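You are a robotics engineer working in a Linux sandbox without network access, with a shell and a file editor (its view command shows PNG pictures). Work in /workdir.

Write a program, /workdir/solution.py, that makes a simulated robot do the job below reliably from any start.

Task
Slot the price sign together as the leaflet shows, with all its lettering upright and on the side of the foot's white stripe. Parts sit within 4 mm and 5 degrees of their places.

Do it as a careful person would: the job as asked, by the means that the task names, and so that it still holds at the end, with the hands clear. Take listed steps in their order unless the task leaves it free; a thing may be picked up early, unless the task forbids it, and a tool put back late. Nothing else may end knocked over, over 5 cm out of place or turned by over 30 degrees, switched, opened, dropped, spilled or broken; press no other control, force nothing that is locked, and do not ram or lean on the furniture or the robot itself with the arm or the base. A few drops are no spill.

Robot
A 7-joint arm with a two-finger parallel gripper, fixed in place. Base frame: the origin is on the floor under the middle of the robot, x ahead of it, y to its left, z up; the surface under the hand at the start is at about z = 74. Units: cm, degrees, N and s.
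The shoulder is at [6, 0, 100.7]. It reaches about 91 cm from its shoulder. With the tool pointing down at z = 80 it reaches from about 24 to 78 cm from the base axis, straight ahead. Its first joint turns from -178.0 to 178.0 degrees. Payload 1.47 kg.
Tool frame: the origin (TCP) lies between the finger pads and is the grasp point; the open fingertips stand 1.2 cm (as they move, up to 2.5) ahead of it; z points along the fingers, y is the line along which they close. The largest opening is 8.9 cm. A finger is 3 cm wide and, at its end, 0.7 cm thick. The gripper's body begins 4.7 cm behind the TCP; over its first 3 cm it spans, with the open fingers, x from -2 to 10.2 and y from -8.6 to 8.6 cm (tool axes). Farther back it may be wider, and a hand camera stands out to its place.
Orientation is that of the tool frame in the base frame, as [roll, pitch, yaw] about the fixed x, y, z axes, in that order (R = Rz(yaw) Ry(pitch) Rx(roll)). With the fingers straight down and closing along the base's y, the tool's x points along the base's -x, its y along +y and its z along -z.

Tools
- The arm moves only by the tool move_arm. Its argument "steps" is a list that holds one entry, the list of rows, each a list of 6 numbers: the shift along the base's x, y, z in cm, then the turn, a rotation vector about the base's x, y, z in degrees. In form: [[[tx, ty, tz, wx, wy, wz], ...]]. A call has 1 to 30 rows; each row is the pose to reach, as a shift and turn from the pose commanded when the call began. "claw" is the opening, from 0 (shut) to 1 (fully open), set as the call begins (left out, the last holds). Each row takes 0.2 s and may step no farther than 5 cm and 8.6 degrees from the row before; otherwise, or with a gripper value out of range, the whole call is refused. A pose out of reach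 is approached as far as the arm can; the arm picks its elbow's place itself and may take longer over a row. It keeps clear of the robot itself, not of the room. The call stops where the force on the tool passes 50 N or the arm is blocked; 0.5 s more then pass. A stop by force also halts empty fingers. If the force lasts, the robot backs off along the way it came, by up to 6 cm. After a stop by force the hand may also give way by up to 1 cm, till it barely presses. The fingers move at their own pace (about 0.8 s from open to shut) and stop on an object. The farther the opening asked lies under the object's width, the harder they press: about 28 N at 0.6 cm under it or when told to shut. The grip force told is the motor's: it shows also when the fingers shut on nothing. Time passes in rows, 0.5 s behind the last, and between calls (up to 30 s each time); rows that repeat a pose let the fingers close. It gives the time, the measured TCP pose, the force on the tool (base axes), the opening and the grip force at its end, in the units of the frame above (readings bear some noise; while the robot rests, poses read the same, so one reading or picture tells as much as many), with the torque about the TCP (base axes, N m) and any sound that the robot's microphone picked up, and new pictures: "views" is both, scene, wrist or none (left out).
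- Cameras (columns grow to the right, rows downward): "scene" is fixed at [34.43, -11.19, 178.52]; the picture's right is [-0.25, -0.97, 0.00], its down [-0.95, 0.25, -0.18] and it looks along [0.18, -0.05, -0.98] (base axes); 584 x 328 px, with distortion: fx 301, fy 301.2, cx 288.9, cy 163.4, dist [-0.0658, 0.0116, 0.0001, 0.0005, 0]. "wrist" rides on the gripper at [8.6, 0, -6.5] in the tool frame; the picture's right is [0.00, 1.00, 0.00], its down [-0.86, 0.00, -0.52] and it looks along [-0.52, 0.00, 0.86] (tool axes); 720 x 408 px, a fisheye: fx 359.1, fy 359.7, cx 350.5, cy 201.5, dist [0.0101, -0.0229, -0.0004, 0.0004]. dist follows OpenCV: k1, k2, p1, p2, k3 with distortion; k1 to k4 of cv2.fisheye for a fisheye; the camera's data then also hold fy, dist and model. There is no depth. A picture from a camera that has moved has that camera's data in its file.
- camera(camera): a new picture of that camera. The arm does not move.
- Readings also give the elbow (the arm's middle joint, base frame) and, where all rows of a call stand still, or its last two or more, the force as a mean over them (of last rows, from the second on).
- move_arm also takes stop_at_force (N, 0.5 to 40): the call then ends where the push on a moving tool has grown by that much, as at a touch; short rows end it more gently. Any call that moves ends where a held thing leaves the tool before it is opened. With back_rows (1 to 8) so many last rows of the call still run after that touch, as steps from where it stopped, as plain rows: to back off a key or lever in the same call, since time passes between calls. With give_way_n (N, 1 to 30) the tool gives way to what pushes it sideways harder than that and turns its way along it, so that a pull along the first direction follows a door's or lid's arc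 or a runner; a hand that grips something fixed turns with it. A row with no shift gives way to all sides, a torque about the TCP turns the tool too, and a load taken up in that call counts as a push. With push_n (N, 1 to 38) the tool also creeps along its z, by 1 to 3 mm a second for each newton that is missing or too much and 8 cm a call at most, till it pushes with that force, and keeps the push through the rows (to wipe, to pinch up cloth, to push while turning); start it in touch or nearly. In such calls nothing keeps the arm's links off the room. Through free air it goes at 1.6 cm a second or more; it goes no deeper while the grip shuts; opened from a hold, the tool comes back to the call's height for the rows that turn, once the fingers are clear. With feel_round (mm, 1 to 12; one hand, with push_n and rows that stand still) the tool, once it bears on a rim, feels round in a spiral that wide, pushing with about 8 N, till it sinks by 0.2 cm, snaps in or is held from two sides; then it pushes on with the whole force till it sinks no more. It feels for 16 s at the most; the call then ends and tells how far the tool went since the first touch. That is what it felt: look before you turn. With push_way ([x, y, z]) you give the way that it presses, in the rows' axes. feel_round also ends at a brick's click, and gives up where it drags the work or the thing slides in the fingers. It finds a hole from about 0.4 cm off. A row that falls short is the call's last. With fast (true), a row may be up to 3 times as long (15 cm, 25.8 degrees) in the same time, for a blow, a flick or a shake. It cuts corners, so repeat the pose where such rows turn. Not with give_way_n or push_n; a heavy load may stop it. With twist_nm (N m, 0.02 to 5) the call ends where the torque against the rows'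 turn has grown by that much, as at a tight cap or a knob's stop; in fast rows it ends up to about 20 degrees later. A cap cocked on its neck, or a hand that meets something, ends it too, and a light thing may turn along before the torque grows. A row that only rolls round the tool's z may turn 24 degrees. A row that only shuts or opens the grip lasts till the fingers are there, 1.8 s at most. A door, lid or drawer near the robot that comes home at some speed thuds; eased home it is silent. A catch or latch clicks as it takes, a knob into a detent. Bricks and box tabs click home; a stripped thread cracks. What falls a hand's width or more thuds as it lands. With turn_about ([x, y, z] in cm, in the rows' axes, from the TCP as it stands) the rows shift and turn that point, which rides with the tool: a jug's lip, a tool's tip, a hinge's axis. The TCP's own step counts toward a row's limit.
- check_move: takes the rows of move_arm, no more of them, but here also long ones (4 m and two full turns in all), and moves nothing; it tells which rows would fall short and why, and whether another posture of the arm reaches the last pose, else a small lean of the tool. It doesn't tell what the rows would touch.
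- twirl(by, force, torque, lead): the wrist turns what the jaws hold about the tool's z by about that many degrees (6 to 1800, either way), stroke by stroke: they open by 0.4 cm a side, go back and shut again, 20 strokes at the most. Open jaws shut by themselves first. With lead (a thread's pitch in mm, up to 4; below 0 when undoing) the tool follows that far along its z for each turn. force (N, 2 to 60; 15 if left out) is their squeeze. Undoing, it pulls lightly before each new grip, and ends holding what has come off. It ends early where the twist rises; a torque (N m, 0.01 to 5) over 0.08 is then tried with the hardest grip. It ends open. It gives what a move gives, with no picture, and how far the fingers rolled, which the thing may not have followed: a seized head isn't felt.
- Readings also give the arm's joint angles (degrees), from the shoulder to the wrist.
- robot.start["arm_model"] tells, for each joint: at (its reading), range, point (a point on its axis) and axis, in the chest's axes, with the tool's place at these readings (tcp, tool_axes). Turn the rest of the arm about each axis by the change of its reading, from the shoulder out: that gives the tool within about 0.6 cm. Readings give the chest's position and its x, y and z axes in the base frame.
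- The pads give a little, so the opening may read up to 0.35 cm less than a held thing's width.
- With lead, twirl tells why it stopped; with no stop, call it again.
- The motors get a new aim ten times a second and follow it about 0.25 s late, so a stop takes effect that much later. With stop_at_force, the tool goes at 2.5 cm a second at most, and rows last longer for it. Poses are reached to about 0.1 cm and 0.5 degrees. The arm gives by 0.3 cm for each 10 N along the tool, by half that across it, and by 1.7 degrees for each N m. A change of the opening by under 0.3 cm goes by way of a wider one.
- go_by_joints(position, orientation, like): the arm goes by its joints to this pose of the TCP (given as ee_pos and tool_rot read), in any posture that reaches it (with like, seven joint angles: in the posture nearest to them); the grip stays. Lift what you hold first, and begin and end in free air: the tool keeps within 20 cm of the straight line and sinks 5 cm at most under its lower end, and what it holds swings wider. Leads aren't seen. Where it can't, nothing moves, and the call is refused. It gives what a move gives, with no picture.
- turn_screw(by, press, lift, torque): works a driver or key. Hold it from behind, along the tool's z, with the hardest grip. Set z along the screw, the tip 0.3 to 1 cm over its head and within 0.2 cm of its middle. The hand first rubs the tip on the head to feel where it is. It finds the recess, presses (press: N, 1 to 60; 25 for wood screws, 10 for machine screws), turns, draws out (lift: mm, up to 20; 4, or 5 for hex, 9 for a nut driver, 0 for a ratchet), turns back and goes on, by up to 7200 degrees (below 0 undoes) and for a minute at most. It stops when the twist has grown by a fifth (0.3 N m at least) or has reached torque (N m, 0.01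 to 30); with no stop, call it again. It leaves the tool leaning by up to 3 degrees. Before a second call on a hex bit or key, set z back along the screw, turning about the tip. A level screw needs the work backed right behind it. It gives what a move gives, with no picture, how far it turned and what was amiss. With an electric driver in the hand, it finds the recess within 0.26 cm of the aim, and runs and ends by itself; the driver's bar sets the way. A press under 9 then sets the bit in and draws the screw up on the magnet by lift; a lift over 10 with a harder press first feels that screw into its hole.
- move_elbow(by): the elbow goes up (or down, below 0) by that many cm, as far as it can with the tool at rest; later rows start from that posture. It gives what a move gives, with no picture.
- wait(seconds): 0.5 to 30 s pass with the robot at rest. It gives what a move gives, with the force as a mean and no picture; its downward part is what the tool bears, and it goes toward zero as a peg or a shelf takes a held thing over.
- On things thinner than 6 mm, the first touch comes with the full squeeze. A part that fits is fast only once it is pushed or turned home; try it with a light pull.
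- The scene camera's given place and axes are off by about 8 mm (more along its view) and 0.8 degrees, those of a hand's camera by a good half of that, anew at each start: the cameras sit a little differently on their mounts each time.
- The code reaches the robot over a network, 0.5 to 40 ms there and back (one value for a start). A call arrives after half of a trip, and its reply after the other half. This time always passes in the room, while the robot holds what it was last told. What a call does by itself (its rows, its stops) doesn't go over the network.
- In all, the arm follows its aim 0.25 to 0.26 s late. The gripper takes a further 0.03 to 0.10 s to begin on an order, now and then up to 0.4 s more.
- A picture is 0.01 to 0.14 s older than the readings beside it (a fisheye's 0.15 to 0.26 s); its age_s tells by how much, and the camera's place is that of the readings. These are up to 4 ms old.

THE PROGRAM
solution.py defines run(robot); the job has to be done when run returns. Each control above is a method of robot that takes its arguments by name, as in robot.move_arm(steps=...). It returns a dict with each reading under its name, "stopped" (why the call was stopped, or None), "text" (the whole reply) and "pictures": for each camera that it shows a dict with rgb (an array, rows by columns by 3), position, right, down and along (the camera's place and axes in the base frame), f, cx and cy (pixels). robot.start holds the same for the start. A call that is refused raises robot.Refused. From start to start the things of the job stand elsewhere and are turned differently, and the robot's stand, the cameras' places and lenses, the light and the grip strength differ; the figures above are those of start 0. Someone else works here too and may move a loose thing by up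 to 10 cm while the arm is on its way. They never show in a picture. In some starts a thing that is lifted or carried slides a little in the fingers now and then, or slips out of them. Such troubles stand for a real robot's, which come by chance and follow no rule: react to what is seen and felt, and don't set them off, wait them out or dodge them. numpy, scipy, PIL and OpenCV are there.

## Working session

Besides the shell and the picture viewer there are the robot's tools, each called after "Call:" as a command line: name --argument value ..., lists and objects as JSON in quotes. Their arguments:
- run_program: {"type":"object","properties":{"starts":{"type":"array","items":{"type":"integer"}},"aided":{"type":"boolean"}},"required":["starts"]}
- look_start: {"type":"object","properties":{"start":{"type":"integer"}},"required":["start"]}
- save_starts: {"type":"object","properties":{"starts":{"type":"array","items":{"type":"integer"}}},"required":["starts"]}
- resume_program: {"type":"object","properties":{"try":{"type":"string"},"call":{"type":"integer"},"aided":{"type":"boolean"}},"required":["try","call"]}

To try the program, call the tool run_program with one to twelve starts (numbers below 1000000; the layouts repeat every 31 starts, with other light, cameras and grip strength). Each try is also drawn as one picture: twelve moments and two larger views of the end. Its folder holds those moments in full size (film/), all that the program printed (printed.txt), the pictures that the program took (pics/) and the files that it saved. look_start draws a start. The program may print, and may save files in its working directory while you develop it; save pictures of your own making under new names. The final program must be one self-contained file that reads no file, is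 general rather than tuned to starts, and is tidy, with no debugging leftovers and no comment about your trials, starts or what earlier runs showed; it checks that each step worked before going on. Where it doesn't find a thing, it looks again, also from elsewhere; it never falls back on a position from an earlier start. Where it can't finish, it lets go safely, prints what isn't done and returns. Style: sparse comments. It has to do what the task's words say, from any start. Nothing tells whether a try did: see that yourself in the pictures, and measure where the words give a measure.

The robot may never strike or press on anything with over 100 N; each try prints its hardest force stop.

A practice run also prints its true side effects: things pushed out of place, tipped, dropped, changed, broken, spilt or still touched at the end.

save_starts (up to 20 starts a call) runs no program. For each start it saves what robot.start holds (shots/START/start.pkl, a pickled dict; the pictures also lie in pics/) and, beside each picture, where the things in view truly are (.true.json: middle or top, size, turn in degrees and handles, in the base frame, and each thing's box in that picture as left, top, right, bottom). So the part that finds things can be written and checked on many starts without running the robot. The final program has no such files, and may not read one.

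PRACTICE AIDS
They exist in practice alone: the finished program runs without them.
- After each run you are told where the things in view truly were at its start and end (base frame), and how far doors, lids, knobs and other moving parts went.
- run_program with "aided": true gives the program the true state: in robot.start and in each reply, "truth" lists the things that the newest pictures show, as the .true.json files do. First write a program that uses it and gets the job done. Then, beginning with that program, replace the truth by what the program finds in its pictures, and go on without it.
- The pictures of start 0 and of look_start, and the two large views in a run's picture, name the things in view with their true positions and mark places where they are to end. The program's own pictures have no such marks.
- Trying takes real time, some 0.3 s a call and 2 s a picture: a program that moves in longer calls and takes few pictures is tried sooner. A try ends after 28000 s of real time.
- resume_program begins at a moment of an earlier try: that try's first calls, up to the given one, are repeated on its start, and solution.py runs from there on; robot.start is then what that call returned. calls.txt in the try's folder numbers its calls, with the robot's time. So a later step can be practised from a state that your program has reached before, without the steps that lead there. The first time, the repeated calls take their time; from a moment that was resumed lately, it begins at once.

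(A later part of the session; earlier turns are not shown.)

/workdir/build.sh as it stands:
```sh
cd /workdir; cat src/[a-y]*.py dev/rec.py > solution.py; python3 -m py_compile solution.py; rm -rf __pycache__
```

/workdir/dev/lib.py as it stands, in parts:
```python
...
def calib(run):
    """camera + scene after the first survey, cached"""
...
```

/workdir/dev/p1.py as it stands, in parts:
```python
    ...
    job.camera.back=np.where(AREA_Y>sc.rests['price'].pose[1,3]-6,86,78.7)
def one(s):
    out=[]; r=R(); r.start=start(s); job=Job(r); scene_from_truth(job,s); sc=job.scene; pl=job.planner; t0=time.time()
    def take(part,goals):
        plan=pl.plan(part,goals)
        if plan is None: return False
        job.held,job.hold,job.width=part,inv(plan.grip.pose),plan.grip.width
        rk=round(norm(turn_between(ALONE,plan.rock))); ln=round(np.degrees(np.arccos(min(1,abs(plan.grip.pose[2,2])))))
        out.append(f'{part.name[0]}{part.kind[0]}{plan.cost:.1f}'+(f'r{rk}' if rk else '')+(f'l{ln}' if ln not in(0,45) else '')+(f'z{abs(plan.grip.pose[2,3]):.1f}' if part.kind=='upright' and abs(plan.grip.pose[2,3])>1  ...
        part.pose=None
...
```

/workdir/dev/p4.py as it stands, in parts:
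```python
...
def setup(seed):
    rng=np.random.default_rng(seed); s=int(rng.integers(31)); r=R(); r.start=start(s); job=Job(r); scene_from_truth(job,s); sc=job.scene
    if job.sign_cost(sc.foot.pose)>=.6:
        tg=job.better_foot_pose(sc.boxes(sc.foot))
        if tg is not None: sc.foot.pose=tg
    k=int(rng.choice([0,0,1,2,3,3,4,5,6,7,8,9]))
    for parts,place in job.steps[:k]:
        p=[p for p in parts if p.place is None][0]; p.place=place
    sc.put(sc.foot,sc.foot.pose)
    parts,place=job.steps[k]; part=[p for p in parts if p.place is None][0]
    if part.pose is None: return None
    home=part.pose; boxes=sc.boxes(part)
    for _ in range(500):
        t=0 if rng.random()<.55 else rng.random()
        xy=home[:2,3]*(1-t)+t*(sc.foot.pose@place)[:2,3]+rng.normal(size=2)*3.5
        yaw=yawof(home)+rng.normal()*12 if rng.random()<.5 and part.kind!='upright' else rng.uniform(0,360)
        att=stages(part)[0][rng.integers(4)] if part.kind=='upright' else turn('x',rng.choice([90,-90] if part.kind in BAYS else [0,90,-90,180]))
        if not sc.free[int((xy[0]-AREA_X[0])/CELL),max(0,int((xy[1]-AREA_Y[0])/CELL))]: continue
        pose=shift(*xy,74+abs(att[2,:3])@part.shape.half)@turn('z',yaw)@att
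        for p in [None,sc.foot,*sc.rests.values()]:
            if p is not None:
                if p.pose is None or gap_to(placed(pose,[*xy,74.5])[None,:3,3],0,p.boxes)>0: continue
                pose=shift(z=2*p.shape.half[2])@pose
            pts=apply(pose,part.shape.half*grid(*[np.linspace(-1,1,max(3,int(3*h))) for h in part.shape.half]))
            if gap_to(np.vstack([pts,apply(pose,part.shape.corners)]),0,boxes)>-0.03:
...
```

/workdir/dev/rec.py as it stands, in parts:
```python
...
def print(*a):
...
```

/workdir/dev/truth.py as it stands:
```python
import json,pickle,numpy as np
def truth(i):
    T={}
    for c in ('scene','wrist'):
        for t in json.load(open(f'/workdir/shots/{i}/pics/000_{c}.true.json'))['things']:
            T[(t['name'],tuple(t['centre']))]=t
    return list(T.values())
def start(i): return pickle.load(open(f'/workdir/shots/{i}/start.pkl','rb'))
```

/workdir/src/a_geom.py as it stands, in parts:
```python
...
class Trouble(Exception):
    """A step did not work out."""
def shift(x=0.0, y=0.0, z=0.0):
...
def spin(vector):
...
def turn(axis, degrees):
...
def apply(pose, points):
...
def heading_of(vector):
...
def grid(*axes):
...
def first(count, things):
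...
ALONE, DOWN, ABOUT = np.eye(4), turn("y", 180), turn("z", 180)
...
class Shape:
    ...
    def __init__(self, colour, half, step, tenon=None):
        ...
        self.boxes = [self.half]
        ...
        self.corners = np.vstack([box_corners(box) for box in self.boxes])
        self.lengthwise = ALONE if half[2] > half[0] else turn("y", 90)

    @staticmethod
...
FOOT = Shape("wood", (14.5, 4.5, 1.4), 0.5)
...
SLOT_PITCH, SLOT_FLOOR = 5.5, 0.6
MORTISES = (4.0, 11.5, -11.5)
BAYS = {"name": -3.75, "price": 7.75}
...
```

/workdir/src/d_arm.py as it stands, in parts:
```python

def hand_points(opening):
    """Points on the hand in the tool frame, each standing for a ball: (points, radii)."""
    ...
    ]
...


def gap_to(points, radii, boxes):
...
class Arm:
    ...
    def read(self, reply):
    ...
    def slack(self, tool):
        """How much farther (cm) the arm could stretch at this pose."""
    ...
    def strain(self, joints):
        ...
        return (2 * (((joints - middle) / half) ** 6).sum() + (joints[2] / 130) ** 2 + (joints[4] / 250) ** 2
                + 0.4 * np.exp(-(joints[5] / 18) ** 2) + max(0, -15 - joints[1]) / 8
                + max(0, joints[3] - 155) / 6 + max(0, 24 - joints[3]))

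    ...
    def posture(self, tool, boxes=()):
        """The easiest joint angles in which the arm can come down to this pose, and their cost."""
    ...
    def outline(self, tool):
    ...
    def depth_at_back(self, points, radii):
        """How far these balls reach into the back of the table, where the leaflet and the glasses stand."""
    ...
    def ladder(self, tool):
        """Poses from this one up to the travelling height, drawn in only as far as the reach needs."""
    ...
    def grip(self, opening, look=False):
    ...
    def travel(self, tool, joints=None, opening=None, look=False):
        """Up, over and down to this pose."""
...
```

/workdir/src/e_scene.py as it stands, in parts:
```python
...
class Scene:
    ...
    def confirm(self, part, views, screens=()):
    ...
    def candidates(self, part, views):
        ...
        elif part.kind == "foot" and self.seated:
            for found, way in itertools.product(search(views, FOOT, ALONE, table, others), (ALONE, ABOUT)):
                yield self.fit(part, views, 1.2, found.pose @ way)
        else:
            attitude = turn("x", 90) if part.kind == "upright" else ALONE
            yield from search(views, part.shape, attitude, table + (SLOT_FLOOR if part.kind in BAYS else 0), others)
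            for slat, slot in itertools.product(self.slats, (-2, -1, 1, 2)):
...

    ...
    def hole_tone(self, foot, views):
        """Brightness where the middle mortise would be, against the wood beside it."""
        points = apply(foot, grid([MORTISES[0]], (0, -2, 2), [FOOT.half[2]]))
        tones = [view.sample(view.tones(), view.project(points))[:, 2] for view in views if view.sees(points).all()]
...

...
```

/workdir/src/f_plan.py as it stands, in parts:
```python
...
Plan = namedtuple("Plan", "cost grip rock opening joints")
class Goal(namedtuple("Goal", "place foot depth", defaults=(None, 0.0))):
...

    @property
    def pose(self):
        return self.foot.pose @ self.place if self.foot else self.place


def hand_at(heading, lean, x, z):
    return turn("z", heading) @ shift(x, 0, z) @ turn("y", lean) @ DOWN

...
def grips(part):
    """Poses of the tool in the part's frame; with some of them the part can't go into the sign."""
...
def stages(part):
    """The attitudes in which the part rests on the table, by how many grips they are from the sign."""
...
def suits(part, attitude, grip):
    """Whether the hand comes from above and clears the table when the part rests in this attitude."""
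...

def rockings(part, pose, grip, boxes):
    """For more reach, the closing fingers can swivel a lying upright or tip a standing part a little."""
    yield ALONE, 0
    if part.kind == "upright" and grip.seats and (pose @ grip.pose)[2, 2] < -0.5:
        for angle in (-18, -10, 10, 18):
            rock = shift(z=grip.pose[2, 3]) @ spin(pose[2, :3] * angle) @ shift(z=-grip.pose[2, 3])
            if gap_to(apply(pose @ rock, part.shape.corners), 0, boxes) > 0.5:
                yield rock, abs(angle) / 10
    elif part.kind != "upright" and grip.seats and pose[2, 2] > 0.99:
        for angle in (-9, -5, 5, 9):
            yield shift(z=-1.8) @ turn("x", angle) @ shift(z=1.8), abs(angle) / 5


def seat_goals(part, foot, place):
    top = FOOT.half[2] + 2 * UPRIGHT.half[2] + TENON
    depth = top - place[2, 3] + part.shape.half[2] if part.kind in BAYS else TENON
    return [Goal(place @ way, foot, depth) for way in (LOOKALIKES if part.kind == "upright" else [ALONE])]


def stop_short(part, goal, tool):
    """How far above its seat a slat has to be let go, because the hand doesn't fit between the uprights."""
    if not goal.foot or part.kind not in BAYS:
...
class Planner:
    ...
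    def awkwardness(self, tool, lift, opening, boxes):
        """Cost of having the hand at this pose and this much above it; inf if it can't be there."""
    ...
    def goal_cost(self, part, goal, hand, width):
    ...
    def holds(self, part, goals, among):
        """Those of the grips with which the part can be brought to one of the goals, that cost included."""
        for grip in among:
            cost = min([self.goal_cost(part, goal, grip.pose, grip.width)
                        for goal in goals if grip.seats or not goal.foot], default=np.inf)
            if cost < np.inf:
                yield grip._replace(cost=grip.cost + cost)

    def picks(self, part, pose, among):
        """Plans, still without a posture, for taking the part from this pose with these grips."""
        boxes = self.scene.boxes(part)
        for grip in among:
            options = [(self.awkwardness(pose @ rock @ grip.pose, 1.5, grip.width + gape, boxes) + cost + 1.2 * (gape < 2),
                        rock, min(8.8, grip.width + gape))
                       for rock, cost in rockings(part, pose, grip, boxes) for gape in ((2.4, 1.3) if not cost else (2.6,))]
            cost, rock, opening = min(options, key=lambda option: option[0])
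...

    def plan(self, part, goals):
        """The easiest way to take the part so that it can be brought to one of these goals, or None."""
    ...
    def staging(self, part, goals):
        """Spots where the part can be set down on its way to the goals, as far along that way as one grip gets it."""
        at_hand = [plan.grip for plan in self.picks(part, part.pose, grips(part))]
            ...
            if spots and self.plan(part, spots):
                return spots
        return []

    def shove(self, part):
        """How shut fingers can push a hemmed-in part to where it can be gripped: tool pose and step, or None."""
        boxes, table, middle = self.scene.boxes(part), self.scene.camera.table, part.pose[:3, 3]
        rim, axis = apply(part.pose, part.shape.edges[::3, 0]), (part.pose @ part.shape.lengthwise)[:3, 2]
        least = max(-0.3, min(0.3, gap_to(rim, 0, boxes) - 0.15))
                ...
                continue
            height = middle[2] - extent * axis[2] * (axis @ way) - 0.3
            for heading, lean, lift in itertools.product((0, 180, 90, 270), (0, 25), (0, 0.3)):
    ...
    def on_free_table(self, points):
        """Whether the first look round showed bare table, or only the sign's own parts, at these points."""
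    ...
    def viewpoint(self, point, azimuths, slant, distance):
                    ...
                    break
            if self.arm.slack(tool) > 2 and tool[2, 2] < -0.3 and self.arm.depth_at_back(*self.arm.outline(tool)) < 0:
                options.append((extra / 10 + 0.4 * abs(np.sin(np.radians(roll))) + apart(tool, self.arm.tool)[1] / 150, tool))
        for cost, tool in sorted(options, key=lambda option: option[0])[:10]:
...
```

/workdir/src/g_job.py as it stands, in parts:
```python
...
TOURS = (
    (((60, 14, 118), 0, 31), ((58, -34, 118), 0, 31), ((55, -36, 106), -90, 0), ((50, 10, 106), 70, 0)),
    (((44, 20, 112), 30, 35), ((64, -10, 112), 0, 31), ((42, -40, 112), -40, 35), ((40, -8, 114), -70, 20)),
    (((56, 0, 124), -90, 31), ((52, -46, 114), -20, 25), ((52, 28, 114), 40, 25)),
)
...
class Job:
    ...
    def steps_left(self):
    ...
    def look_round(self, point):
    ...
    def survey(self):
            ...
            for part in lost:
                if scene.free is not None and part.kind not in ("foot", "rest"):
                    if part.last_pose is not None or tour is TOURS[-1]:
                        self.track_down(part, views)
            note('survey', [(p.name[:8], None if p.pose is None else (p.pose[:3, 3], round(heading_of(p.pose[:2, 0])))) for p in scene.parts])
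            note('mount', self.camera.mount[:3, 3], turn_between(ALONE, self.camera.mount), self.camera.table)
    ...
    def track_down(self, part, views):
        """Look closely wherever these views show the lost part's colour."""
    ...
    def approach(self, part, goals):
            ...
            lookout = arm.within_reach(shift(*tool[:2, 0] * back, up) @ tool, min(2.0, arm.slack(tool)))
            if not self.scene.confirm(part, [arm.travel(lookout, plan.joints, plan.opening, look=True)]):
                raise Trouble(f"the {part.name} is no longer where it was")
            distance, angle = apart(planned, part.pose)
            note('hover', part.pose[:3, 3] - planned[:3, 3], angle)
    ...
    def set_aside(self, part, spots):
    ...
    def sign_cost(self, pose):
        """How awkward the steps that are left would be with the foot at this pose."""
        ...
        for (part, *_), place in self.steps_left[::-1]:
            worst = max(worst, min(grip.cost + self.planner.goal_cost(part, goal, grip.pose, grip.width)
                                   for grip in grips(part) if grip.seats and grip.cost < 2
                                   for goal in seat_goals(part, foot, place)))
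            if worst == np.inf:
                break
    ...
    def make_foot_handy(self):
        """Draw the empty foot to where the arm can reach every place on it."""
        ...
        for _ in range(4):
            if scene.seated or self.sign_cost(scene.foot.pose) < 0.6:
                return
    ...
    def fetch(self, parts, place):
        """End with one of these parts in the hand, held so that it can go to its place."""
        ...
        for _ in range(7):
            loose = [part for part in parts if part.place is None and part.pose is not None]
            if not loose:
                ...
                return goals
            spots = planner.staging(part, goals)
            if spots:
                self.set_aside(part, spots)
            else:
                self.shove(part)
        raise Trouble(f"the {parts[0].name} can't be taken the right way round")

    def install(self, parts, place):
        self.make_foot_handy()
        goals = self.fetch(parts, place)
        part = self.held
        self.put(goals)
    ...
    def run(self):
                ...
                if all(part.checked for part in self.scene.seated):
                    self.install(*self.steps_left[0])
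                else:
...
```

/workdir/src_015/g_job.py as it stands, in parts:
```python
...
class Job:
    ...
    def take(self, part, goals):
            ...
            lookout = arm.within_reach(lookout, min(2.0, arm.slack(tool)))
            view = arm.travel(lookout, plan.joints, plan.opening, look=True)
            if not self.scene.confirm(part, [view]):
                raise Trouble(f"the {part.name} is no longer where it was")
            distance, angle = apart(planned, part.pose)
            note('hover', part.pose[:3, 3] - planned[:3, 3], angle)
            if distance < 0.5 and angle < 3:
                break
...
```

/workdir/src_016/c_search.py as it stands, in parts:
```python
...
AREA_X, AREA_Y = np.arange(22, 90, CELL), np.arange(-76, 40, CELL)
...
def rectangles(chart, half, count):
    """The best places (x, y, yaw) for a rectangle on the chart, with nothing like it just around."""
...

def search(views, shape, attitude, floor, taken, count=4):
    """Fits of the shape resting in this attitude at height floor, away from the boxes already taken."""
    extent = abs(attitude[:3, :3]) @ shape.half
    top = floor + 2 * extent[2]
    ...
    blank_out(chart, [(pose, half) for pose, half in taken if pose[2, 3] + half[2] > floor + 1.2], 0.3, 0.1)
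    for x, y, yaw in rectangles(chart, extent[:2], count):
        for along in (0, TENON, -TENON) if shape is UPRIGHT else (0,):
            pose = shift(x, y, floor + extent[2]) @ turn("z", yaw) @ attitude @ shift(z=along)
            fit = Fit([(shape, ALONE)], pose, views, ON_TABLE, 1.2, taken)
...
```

View /workdir/v/a.png

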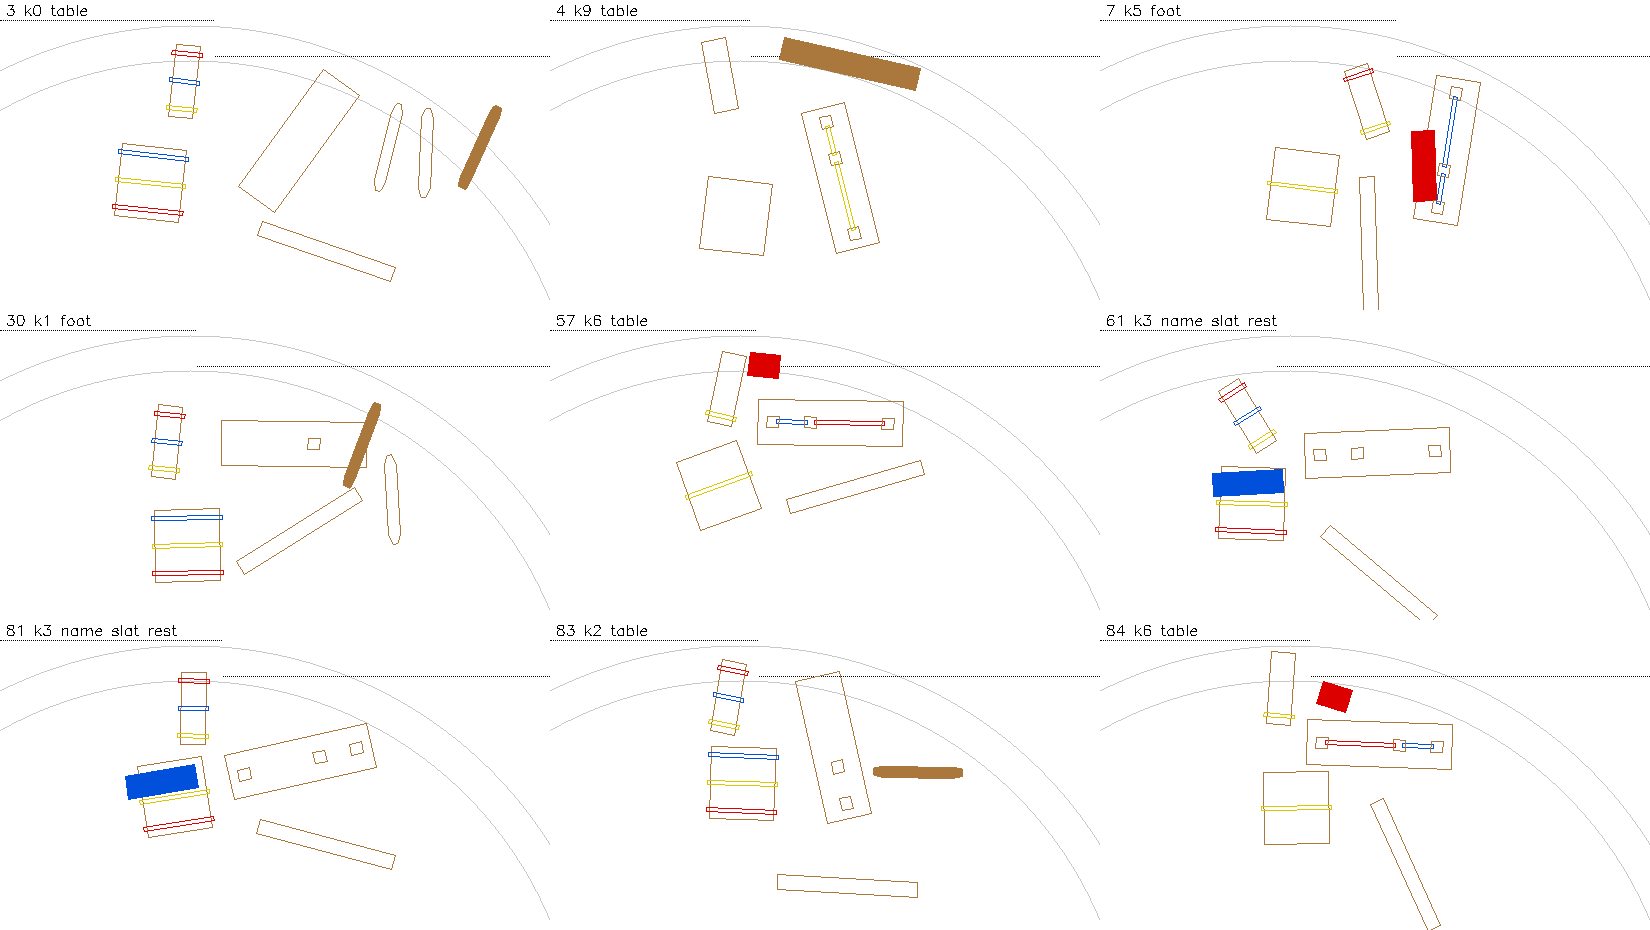

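```bash
pkill -f p4.py; cd /workdir && cp -r src src_021 && python - <<'E'
p='src/f_plan.py'; s=open(p).read()
a=s.index('def rockings('); b=s.index('def seat_goals(')
s=s[:a]+'''def rockings(part, pose, grip, boxes):
    """Ways to close on the part, the easiest first: (how that turns it, cost, opening).

    For more reach, the closing fingers can tip a standing part a little or swivel a lying one.
    """
    yield ALONE, 0, min(8.8, grip.width + 2.4)
    yield ALONE, 1.2, grip.width + 1.3
    if part.kind != "upright" and grip.seats and pose[2, 2] > 0.99:
        for angle in (-5, 5, -9, 9):
            yield shift(z=-1.8) @ turn("x", angle) @ shift(z=1.8), abs(angle) / 5, grip.width + 2.6
    elif (pose @ grip.pose)[2, 2] < -0.5 and abs(pose[2, :3]) @ part.shape.half < 2:
        for angle in (-10, 10, -18, 18, -30, 30, -42, 42):
            rock = shift(*grip.pose[:3, 3]) @ spin(pose[2, :3] * angle) @ shift(*-grip.pose[:3, 3])
            opening = min(8.8, grip.width + max(2.6, abs(angle) / 7))
            points, radii = hand_points(opening)
            if (gap_to(apply(pose @ rock, part.shape.edges[::4, 0]), 0, boxes) > 0.5
                    and gap_to(apply(rock @ grip.pose, points), radii, [(ALONE, part.shape.half)]) > 0.2):
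                yield rock, abs(angle) / 10, opening


'''+s[b:]
a=s.index('        for grip in among:\n            options'); b=s.index('    def plan(self')
s=s[:a]+'''        for grip in among:
            best, (points, radii) = Plan(np.inf, grip, None, None, None), hand_points(grip.width + 0.3)
            for rock, cost, opening in rockings(part, pose, grip, boxes):
                if cost > best.cost + 0.2:
                    break
                tool = pose @ rock @ grip.pose
                cost += self.awkwardness(tool, 1.5, opening, boxes)
                if cost < best.cost and gap_to(apply(tool, points), radii, boxes) > -0.1:
                    best = Plan(cost, grip, rock, opening, None)
            if best.cost < np.inf:
                yield best._replace(cost=best.cost + grip.cost)

'''+s[b:]
a=s.index('        rim, axis = apply(part.pose'); b=s.index('            height = middle[2]')
s=s[:a]+'''        rim, axis = apply(part.pose, part.shape.edges[:, 0]), (part.pose @ part.shape.lengthwise)[:3, 2]
        least = [min(0.3, gap_to(rim, 0, [box]) - 0.15) for box in boxes]

        def effort(step):
            return min([plan.cost for plan in self.picks(part, shift(*step) @ part.pose, grips(part))], default=np.inf)

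        blocked, enough = set(), min(8, effort(np.zeros(3)) - 1)
        for distance, side in itertools.product(np.arange(2.0, 23, 2), (0, 180, 90, 270)):
            way = turn("z", heading_of(axis) + side)[:3, 0]
            step, extent = way * distance, ((middle - rim) @ way).max()
            swept = np.vstack([rim + step - way * back for back in np.arange(0, 2, 0.25)])
            if side in blocked or any(gap_to(swept, gap, [box]) < 0 for box, gap in zip(boxes, least)):
                blocked.add(side)
                continue
            if not self.on_free_table(np.array([middle + step + way * extent])) or effort(step) > enough:
                continue
'''+s[b:]
s=s.replace('''    def shove(self, part):
        """How shut''','''    def clearing(self, part):
        """A loose part close beside this one and spots to set it aside, or None."""
        rim = apply(part.pose, part.shape.edges[:, 0])
        for other in self.scene.known:
            if other is not part and other.loose and gap_to(rim, 0, other.boxes) < 2.5:
                spots = first(24, self.spots(other, other.pose, stages(other)[0]))
                if self.plan(other, spots):
                    return other, spots
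        return None

    def shove(self, part):
        """How shut''')
s=s.replace('''            if self.arm.slack(tool) > 2 and tool[2, 2] < -0.3 and self.arm.depth_at_back(*self.arm.outline(tool)) < 0:
''','''            if (self.arm.slack(tool) > 2 and tool[2, 2] < -0.3 and norm(tool[:2, 3]) > 28
                    and self.arm.depth_at_back(*self.arm.outline(tool)) < 0):
''')
open(p,'w').write(s)

p='src/d_arm.py'; s=open(p).read()
s=s.replace('def hand_points(opening):','@functools.lru_cache(maxsize=256)\ndef hand_points(opening):')
s=s.replace('''+ 0.4 * np.exp(-(joints[5] / 18) ** 2) + max(0, -15 - joints[1]) / 8''','''+ 0.4 * np.exp(-(joints[5] / 18) ** 2) + 0.8 * (joints[5] < 0) + max(0, -15 - joints[1]) / 8''')
open(p,'w').write(s)

p='src/e_scene.py'; s=open(p).read()
s=s.replace('''    @property
    def boxes(self):
        return [] if self.pose''','''    @property
    def loose(self):
        return self.place is None and self.kind not in ("foot", "rest")

    @property
    def boxes(self):
        return [] if self.pose''')
open(p,'w').write(s)

p='src/g_job.py'; s=open(p).read()
s=s.replace('''            if not self.scene.confirm(part, [arm.travel(lookout, plan.joints, plan.opening, look=True)]):
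                raise Trouble(f"the {part.name} is no longer where it was")
''','''            view = arm.travel(lookout, plan.joints, plan.opening, look=True)
            if view.pose[2, 2] > -0.5 or not self.scene.confirm(part, [view]):
                if not self.scene.confirm(part, self.look_round(part.pose[:3, 3])):
                    raise Trouble(f"the {part.name} is no longer where it was")
                arm.travel(lookout, plan.joints, plan.opening)
''')
s=s.replace('''            spots = planner.staging(part, goals)
            if spots:
                self.set_aside(part, spots)
            else:
                self.shove(part)
''','''            move = planner.staging(part, goals) or planner.clearing(part)
            if move:
                self.set_aside(*move)
            else:
                self.shove(part)
''')
s=s.replace('''            loose = [part for part in parts if part.place is None and part.pose is not None]''','''            loose = [part for part in parts if part.loose and part.pose is not None]''')
s=s.replace('''                if scene.free is not None and part.kind not in ("foot", "rest"):
                    if part.last_pose is not None or tour is TOURS[-1]:
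                        self.track_down(part, views)
''','''                if scene.free is not None and part.loose and (part.last_pose is not None or tour is TOURS[-1]):
                    self.track_down(part, views)
''')
s=s.replace('''    def install(self, parts, place):
        self.make_foot_handy()
        goals = self.fetch(parts, place)
''','''    def install(self):
        if not self.scene.seated:
            self.make_foot_handy()
            # From the far mortise to the near one, so that no upright stands in the way of the next.
            toward = apply(inv(self.scene.foot.pose), self.arm.shoulder)[0]
            self.steps[:3] = sorted(self.steps[:3], key=lambda step: step[1][0, 3] * toward)
        parts, place = self.steps_left[0]
        goals = self.fetch(parts, place)
''')
s=s.replace("self.install(*self.steps_left[0])","self.install()")
s=s.replace("            if scene.seated or self.sign_cost(scene.foot.pose) < 0.6:","            if self.sign_cost(scene.foot.pose) < 0.6:")
open(p,'w').write(s)

p='src/f_plan.py'; s=open(p).read()
s=s.replace('''        """Spots where the part can be set down on its way to the goals, as far along that way as one grip gets it."""''','''        """The part and spots to set it down, as far on its way to the goals as one grip gets it; or None."""''')
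s=s.replace('''                return spots
        return []
''','''                return part, spots
        return None
''')
open(p,'w').write(s)
p='src/a_geom.py'; s=open(p).read()
s=s.replace("MORTISES = (4.0, 11.5, -11.5)","MORTISES = (-11.5, 4.0, 11.5)")
open(p,'w').write(s)
p='src/e_scene.py'; s=open(p).read()
s=s.replace("grid([MORTISES[0]], (0, -2, 2)","grid([MORTISES[1]], (0, -2, 2)")
open(p,'w').write(s)
E
grep -n "MORTISES" src/*.py; sed -n 40,70p dev/p1.py
```

```text
src/a_geom.py:113:MORTISES = (-11.5, 4.0, 11.5)
src/e_scene.py:27:        self.uprights = [Part("upright", UPRIGHT, "upright") for _ in MORTISES]
src/e_scene.py:146:        points = apply(foot, grid([MORTISES[1]], (0, -2, 2), [FOOT.half[2]]))
src/g_job.py:21:        self.steps = [(self.scene.uprights, shift(x, 0, FOOT.half[2] + UPRIGHT.half[2])) for x in MORTISES]
        if g is None: raise Trouble('nogoal')
        job.held.pose=g.pose; job.held=None
        if not g.foot: out.append('>aside')
        return g
    job.take,job.put=take,put
    try:
        c=job.sign_cost(sc.foot.pose); out.append(f'[{c:.1f}]')
        for _ in range(2):
          if c>=.6:
            tg=job.better_foot_pose(sc.boxes(sc.foot))
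            if tg is None:
                tg=job.better_foot_pose(sc.boxes(sc.foot,sc.header))
                if tg is None: out.append('NODRAG'); break
                job.set_aside(sc.header,first(40,pl.spots(sc.header,sc.header.pose,[ALONE],[(tg,FOOT.half+2)]))); continue
            hk=[sum(pl.awkwardness(job.hook(p,side),2,6.7,sc.boxes(sc.foot))+job.arm.posture(job.hook(p,side))[1] for p in (sc.foot.pose,tg)) for side in(90,-90)]
            out.append(f'drag{tg[:2,3]-sc.foot.pose[:2,3]}{turn_between(sc.foot.pose,tg)[2]:.0f} hook{min(hk):.1f}'); sc.foot.pose=tg; break
        for parts,place in job.steps:
            if all(p.pose is None or p.place is not None for p in parts): out.append('?'); [p for p in parts if p.place is None][0].place=place; sc.put(sc.foot,sc.foot.pose); continue
            goals=job.fetch(parts,place); part=job.held; put(goals); part.place=place; sc.put(sc.foot,sc.foot.pose)
    except Trouble as e: out.append('TROUBLE '+str(e))
    return f'{s} {time.time()-t0:.0f}s '+' '.join(out)
if __name__=='__main__':
  with Pool(2) as p:
    for r in p.imap(one,list(map(int,sys.argv[1:])) or range(31)): print(r,flush=True)
```

```bash
cd /workdir && python - <<'E'
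p='src/a_geom.py'; s=open(p).read()
s=s.replace('''        self.lengthwise = ALONE if half[2] > half[0] else turn("y", 90)
''','''        self.lengthwise = ALONE if tenon else turn("y", 90)
        self.at_rest = turn("x", 90) if tenon else ALONE
''')
open(p,'w').write(s)
p='src/e_scene.py'; s=open(p).read()
s=s.replace('''            attitude = turn("x", 90) if part.kind == "upright" else ALONE
            yield from search(views, part.shape, attitude, table''','''            yield from search(views, part.shape, table''')
s=s.replace("search(views, FOOT, ALONE, table, others)","search(views, FOOT, table, others)")
open(p,'w').write(s)
p='src/c_search.py'; s=open(p).read()
s=s.replace('''def search(views, shape, attitude, floor, taken, count=4):
    """Fits of the shape resting in this attitude at height floor, away from the boxes already taken."""
    extent = abs(attitude[:3, :3]) @ shape.half''','''def search(views, shape, floor, taken):
    """Fits of the shape resting as it usually does at height floor, away from the boxes already taken."""
    extent = abs(shape.at_rest[:3, :3]) @ shape.half''')
s=s.replace("rectangles(chart, extent[:2], count)","rectangles(chart, extent[:2], 4)").replace('turn("z", yaw) @ attitude @ shift(z=along)','turn("z", yaw) @ shape.at_rest @ shift(z=along)')
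open(p,'w').write(s)
p='src/g_job.py'; s=open(p).read()
s=s.replace('''            worst = max(worst, min(grip.cost + self.planner.goal_cost(part, goal, grip.pose, grip.width)
                                   for grip in grips(part) if grip.seats and grip.cost < 2
                                   for goal in seat_goals(part, foot, place)))
''','''            usual = [grip for grip in grips(part) if grip.seats and grip.cost < 2 and suits(part, part.shape.at_rest, grip)]
            holds = self.planner.holds(part, seat_goals(part, foot, place), usual)
            worst = max(worst, min([grip.cost for grip in holds], default=np.inf))
''')
open(p,'w').write(s)
p='dev/p4.py'; s=open(p).read()
s=s.replace("    k=int(rng.choice","    order(job)\n    k=int(rng.choice")
open(p,'w').write(s)
p='dev/p1.py'; s=open(p).read()
s=s.replace("def one(s):","def order(job):\n    toward=apply(inv(job.scene.foot.pose),job.arm.shoulder)[0]; job.steps[:3]=sorted(job.steps[:3],key=lambda step: step[1][0,3]*toward)\ndef one(s):")
s=s.replace("        for parts,place in job.steps:","        order(job)\n        for parts,place in job.steps:")
open(p,'w').write(s)
E
grep -n "search(" src/*.py dev/*.py | head; sh build.sh; cd dev; OMP_NUM_THREADS=1 timeout 570 python p4.py 3,4,7,30,57,61,81,83,84,68 2
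```

```text
src/c_search.py:47:def search(views, shape, floor, taken):
src/e_scene.py:125:            for found, way in itertools.product(search(views, FOOT, table, others), (ALONE, ABOUT)):
src/e_scene.py:128:            yield from search(views, part.shape, table + (SLOT_FLOOR if part.kind in BAYS else 0), others)
3 L25 k0 upright on table [ 61. -58.] x 11s 1.0 >sign 0.7 >sign 2.2 >sign
4 L22 k9 header on table [ 77. -22.] y 23s TROUBLE no shove
7 L29 k5 red name slat on foot [ 57. -27.] y 13s TROUBLE no shove
30 L3 k1 upright on foot [ 63. -28.] x 5s 5.1 >sign
57 L2 k6 red price slat on table [79. -5.] y 4s TROUBLE no shove
61 L13 k3 blue name slat on name slat rest [55.  8.] y 49s 0.3 >z 3.9 >x 3.9 >z 0.2 >sign
81 L1 k3 blue name slat on name slat rest [58.  6.] y 50s 0.5 >z 3.9 >x 3.0 >z 0.4 >sign
83 L23 k2 upright on table [ 60. -36.] x 1s 3.3 >sign
84 L20 k6 red price slat on table [75. -9.] y 8s shove3 shove3 shove3 shove3 shove3 shove3 shove3 TROUBLE the red price slat can't be taken the right way round
68 L15 k3 blue name slat on name slat rest [61. 22.] y 64s 0.4 >z 3.8 >x 3.0 >z 0.6 >sign
```

```bash
cd /workdir/dev && cat > p5.py <<'E'
from p4 import *
s,k,job,parts,place,part,on=setup(int(sys.argv[1])); pl=job.planner; sc=job.scene; arm=job.arm
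goals=seat_goals(part,sc.foot,place); boxes=sc.boxes(part)
print(part.pose)
P=sorted(pl.picks(part,part.pose,grips(part)),key=lambda p:p.cost); print(len(grips(part)),len(P))
for p in P[:12]:
    tool=part.pose@p.rock@p.grip.pose; pts,r=hand_points(p.opening)
    print(round(p.cost,1),tool[:3,3],tool[:3,2],'slack',round(arm.slack(tool),1),'ladder gap',round(min(gap_to(apply(q,pts),r,boxes) for q in arm.ladder(tool)),2),arm.posture(tool,boxes))
print(pl.staging(part,goals) is not None)
E
python p5.py 84; python p5.py 57; python p5.py 4
```

```text
[[-0.31  0.    0.95 74.55]
 [-0.95 -0.   -0.31 -8.88]
 [ 0.   -1.    0.   74.4 ]
 [ 0.    0.    0.    1.  ]]
106 0
False
[[-0.1   0.   -0.99 78.83]
 [-0.99 -0.    0.1  -4.81]
 [ 0.    1.    0.   74.4 ]
 [ 0.    0.    0.    1.  ]]
106 0
False
[[ -0.22   0.     0.97  77.19]
 [ -0.97  -0.    -0.22 -22.03]
 [  0.    -1.     0.    75.5 ]
 [  0.     0.     0.     1.  ]]
402 0
False
```

```bash
cd /workdir/dev && cat > t2.py <<'E'
from lib import *
from truth import truth
for s in (0,3,5,9):
    cam,sc,V=calib(f'021_start{s}')
    print(s,[(int(y),round(float(b))) for y,b in zip(AREA_Y[::15],cam.back[::15])])
    print([(t['name'],np.round(t['centre'],0).tolist()) for t in truth(s) if t['centre'][0]>80])
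E
OMP_NUM_THREADS=1 python t2.py; (OMP_NUM_THREADS=1 nohup sh -c "python p1.py > p1.txt 2>&1; python p4.py 90:210 2 > mc2.txt 2>&1" >/dev/null 2>&1 &)
```

```text
0 [(-76, 72), (-69, 72), (-63, 72), (-57, 77), (-51, 77), (-45, 77), (-39, 78), (-33, 79), (-27, 79), (-21, 79), (-15, 80), (-9, 86), (-3, 86), (2, 86), (8, 86), (14, 86), (20, 86), (26, 79), (32, 79), (38, 81)]
[]
3 [(-76, 72), (-69, 72), (-63, 72), (-57, 72), (-51, 72), (-45, 72), (-39, 72), (-33, 73), (-27, 73), (-21, 73), (-15, 86), (-9, 86), (-3, 86), (2, 86), (8, 86), (14, 86), (20, 86), (26, 86), (32, 81), (38, 81)]
[]
5 [(-76, 72), (-69, 72), (-63, 72), (-57, 75), (-51, 74), (-45, 74), (-39, 76), (-33, 77), (-27, 79), (-21, 80), (-15, 81), (-9, 86), (-3, 86), (2, 86), (8, 86), (14, 86), (20, 86), (26, 86), (32, 86), (38, 80)]
[]
9 [(-76, 72), (-69, 72), (-63, 72), (-57, 80), (-51, 79), (-45, 79), (-39, 79), (-33, 79), (-27, 81), (-21, 81), (-15, 81), (-9, 86), (-3, 86), (2, 86), (8, 86), (14, 86), (20, 86), (26, 86), (32, 81), (38, 80)]
[]
```

```bash
cd /workdir && sed -i "s/^DROP = .*/DROP = [('upright', 'lift|lift|way|over'), ('blue name slat|red name slat|red price slat|yellow name slat', 'lift|lift|lift|end|over')]/" dev/rec.py && sh build.sh && grep -n "^DROP" solution.py
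```

```text
1726:DROP = [('upright', 'lift|lift|way|over'), ('blue name slat|red name slat|red price slat|yellow name slat', 'lift|lift|lift|end|over')]
```

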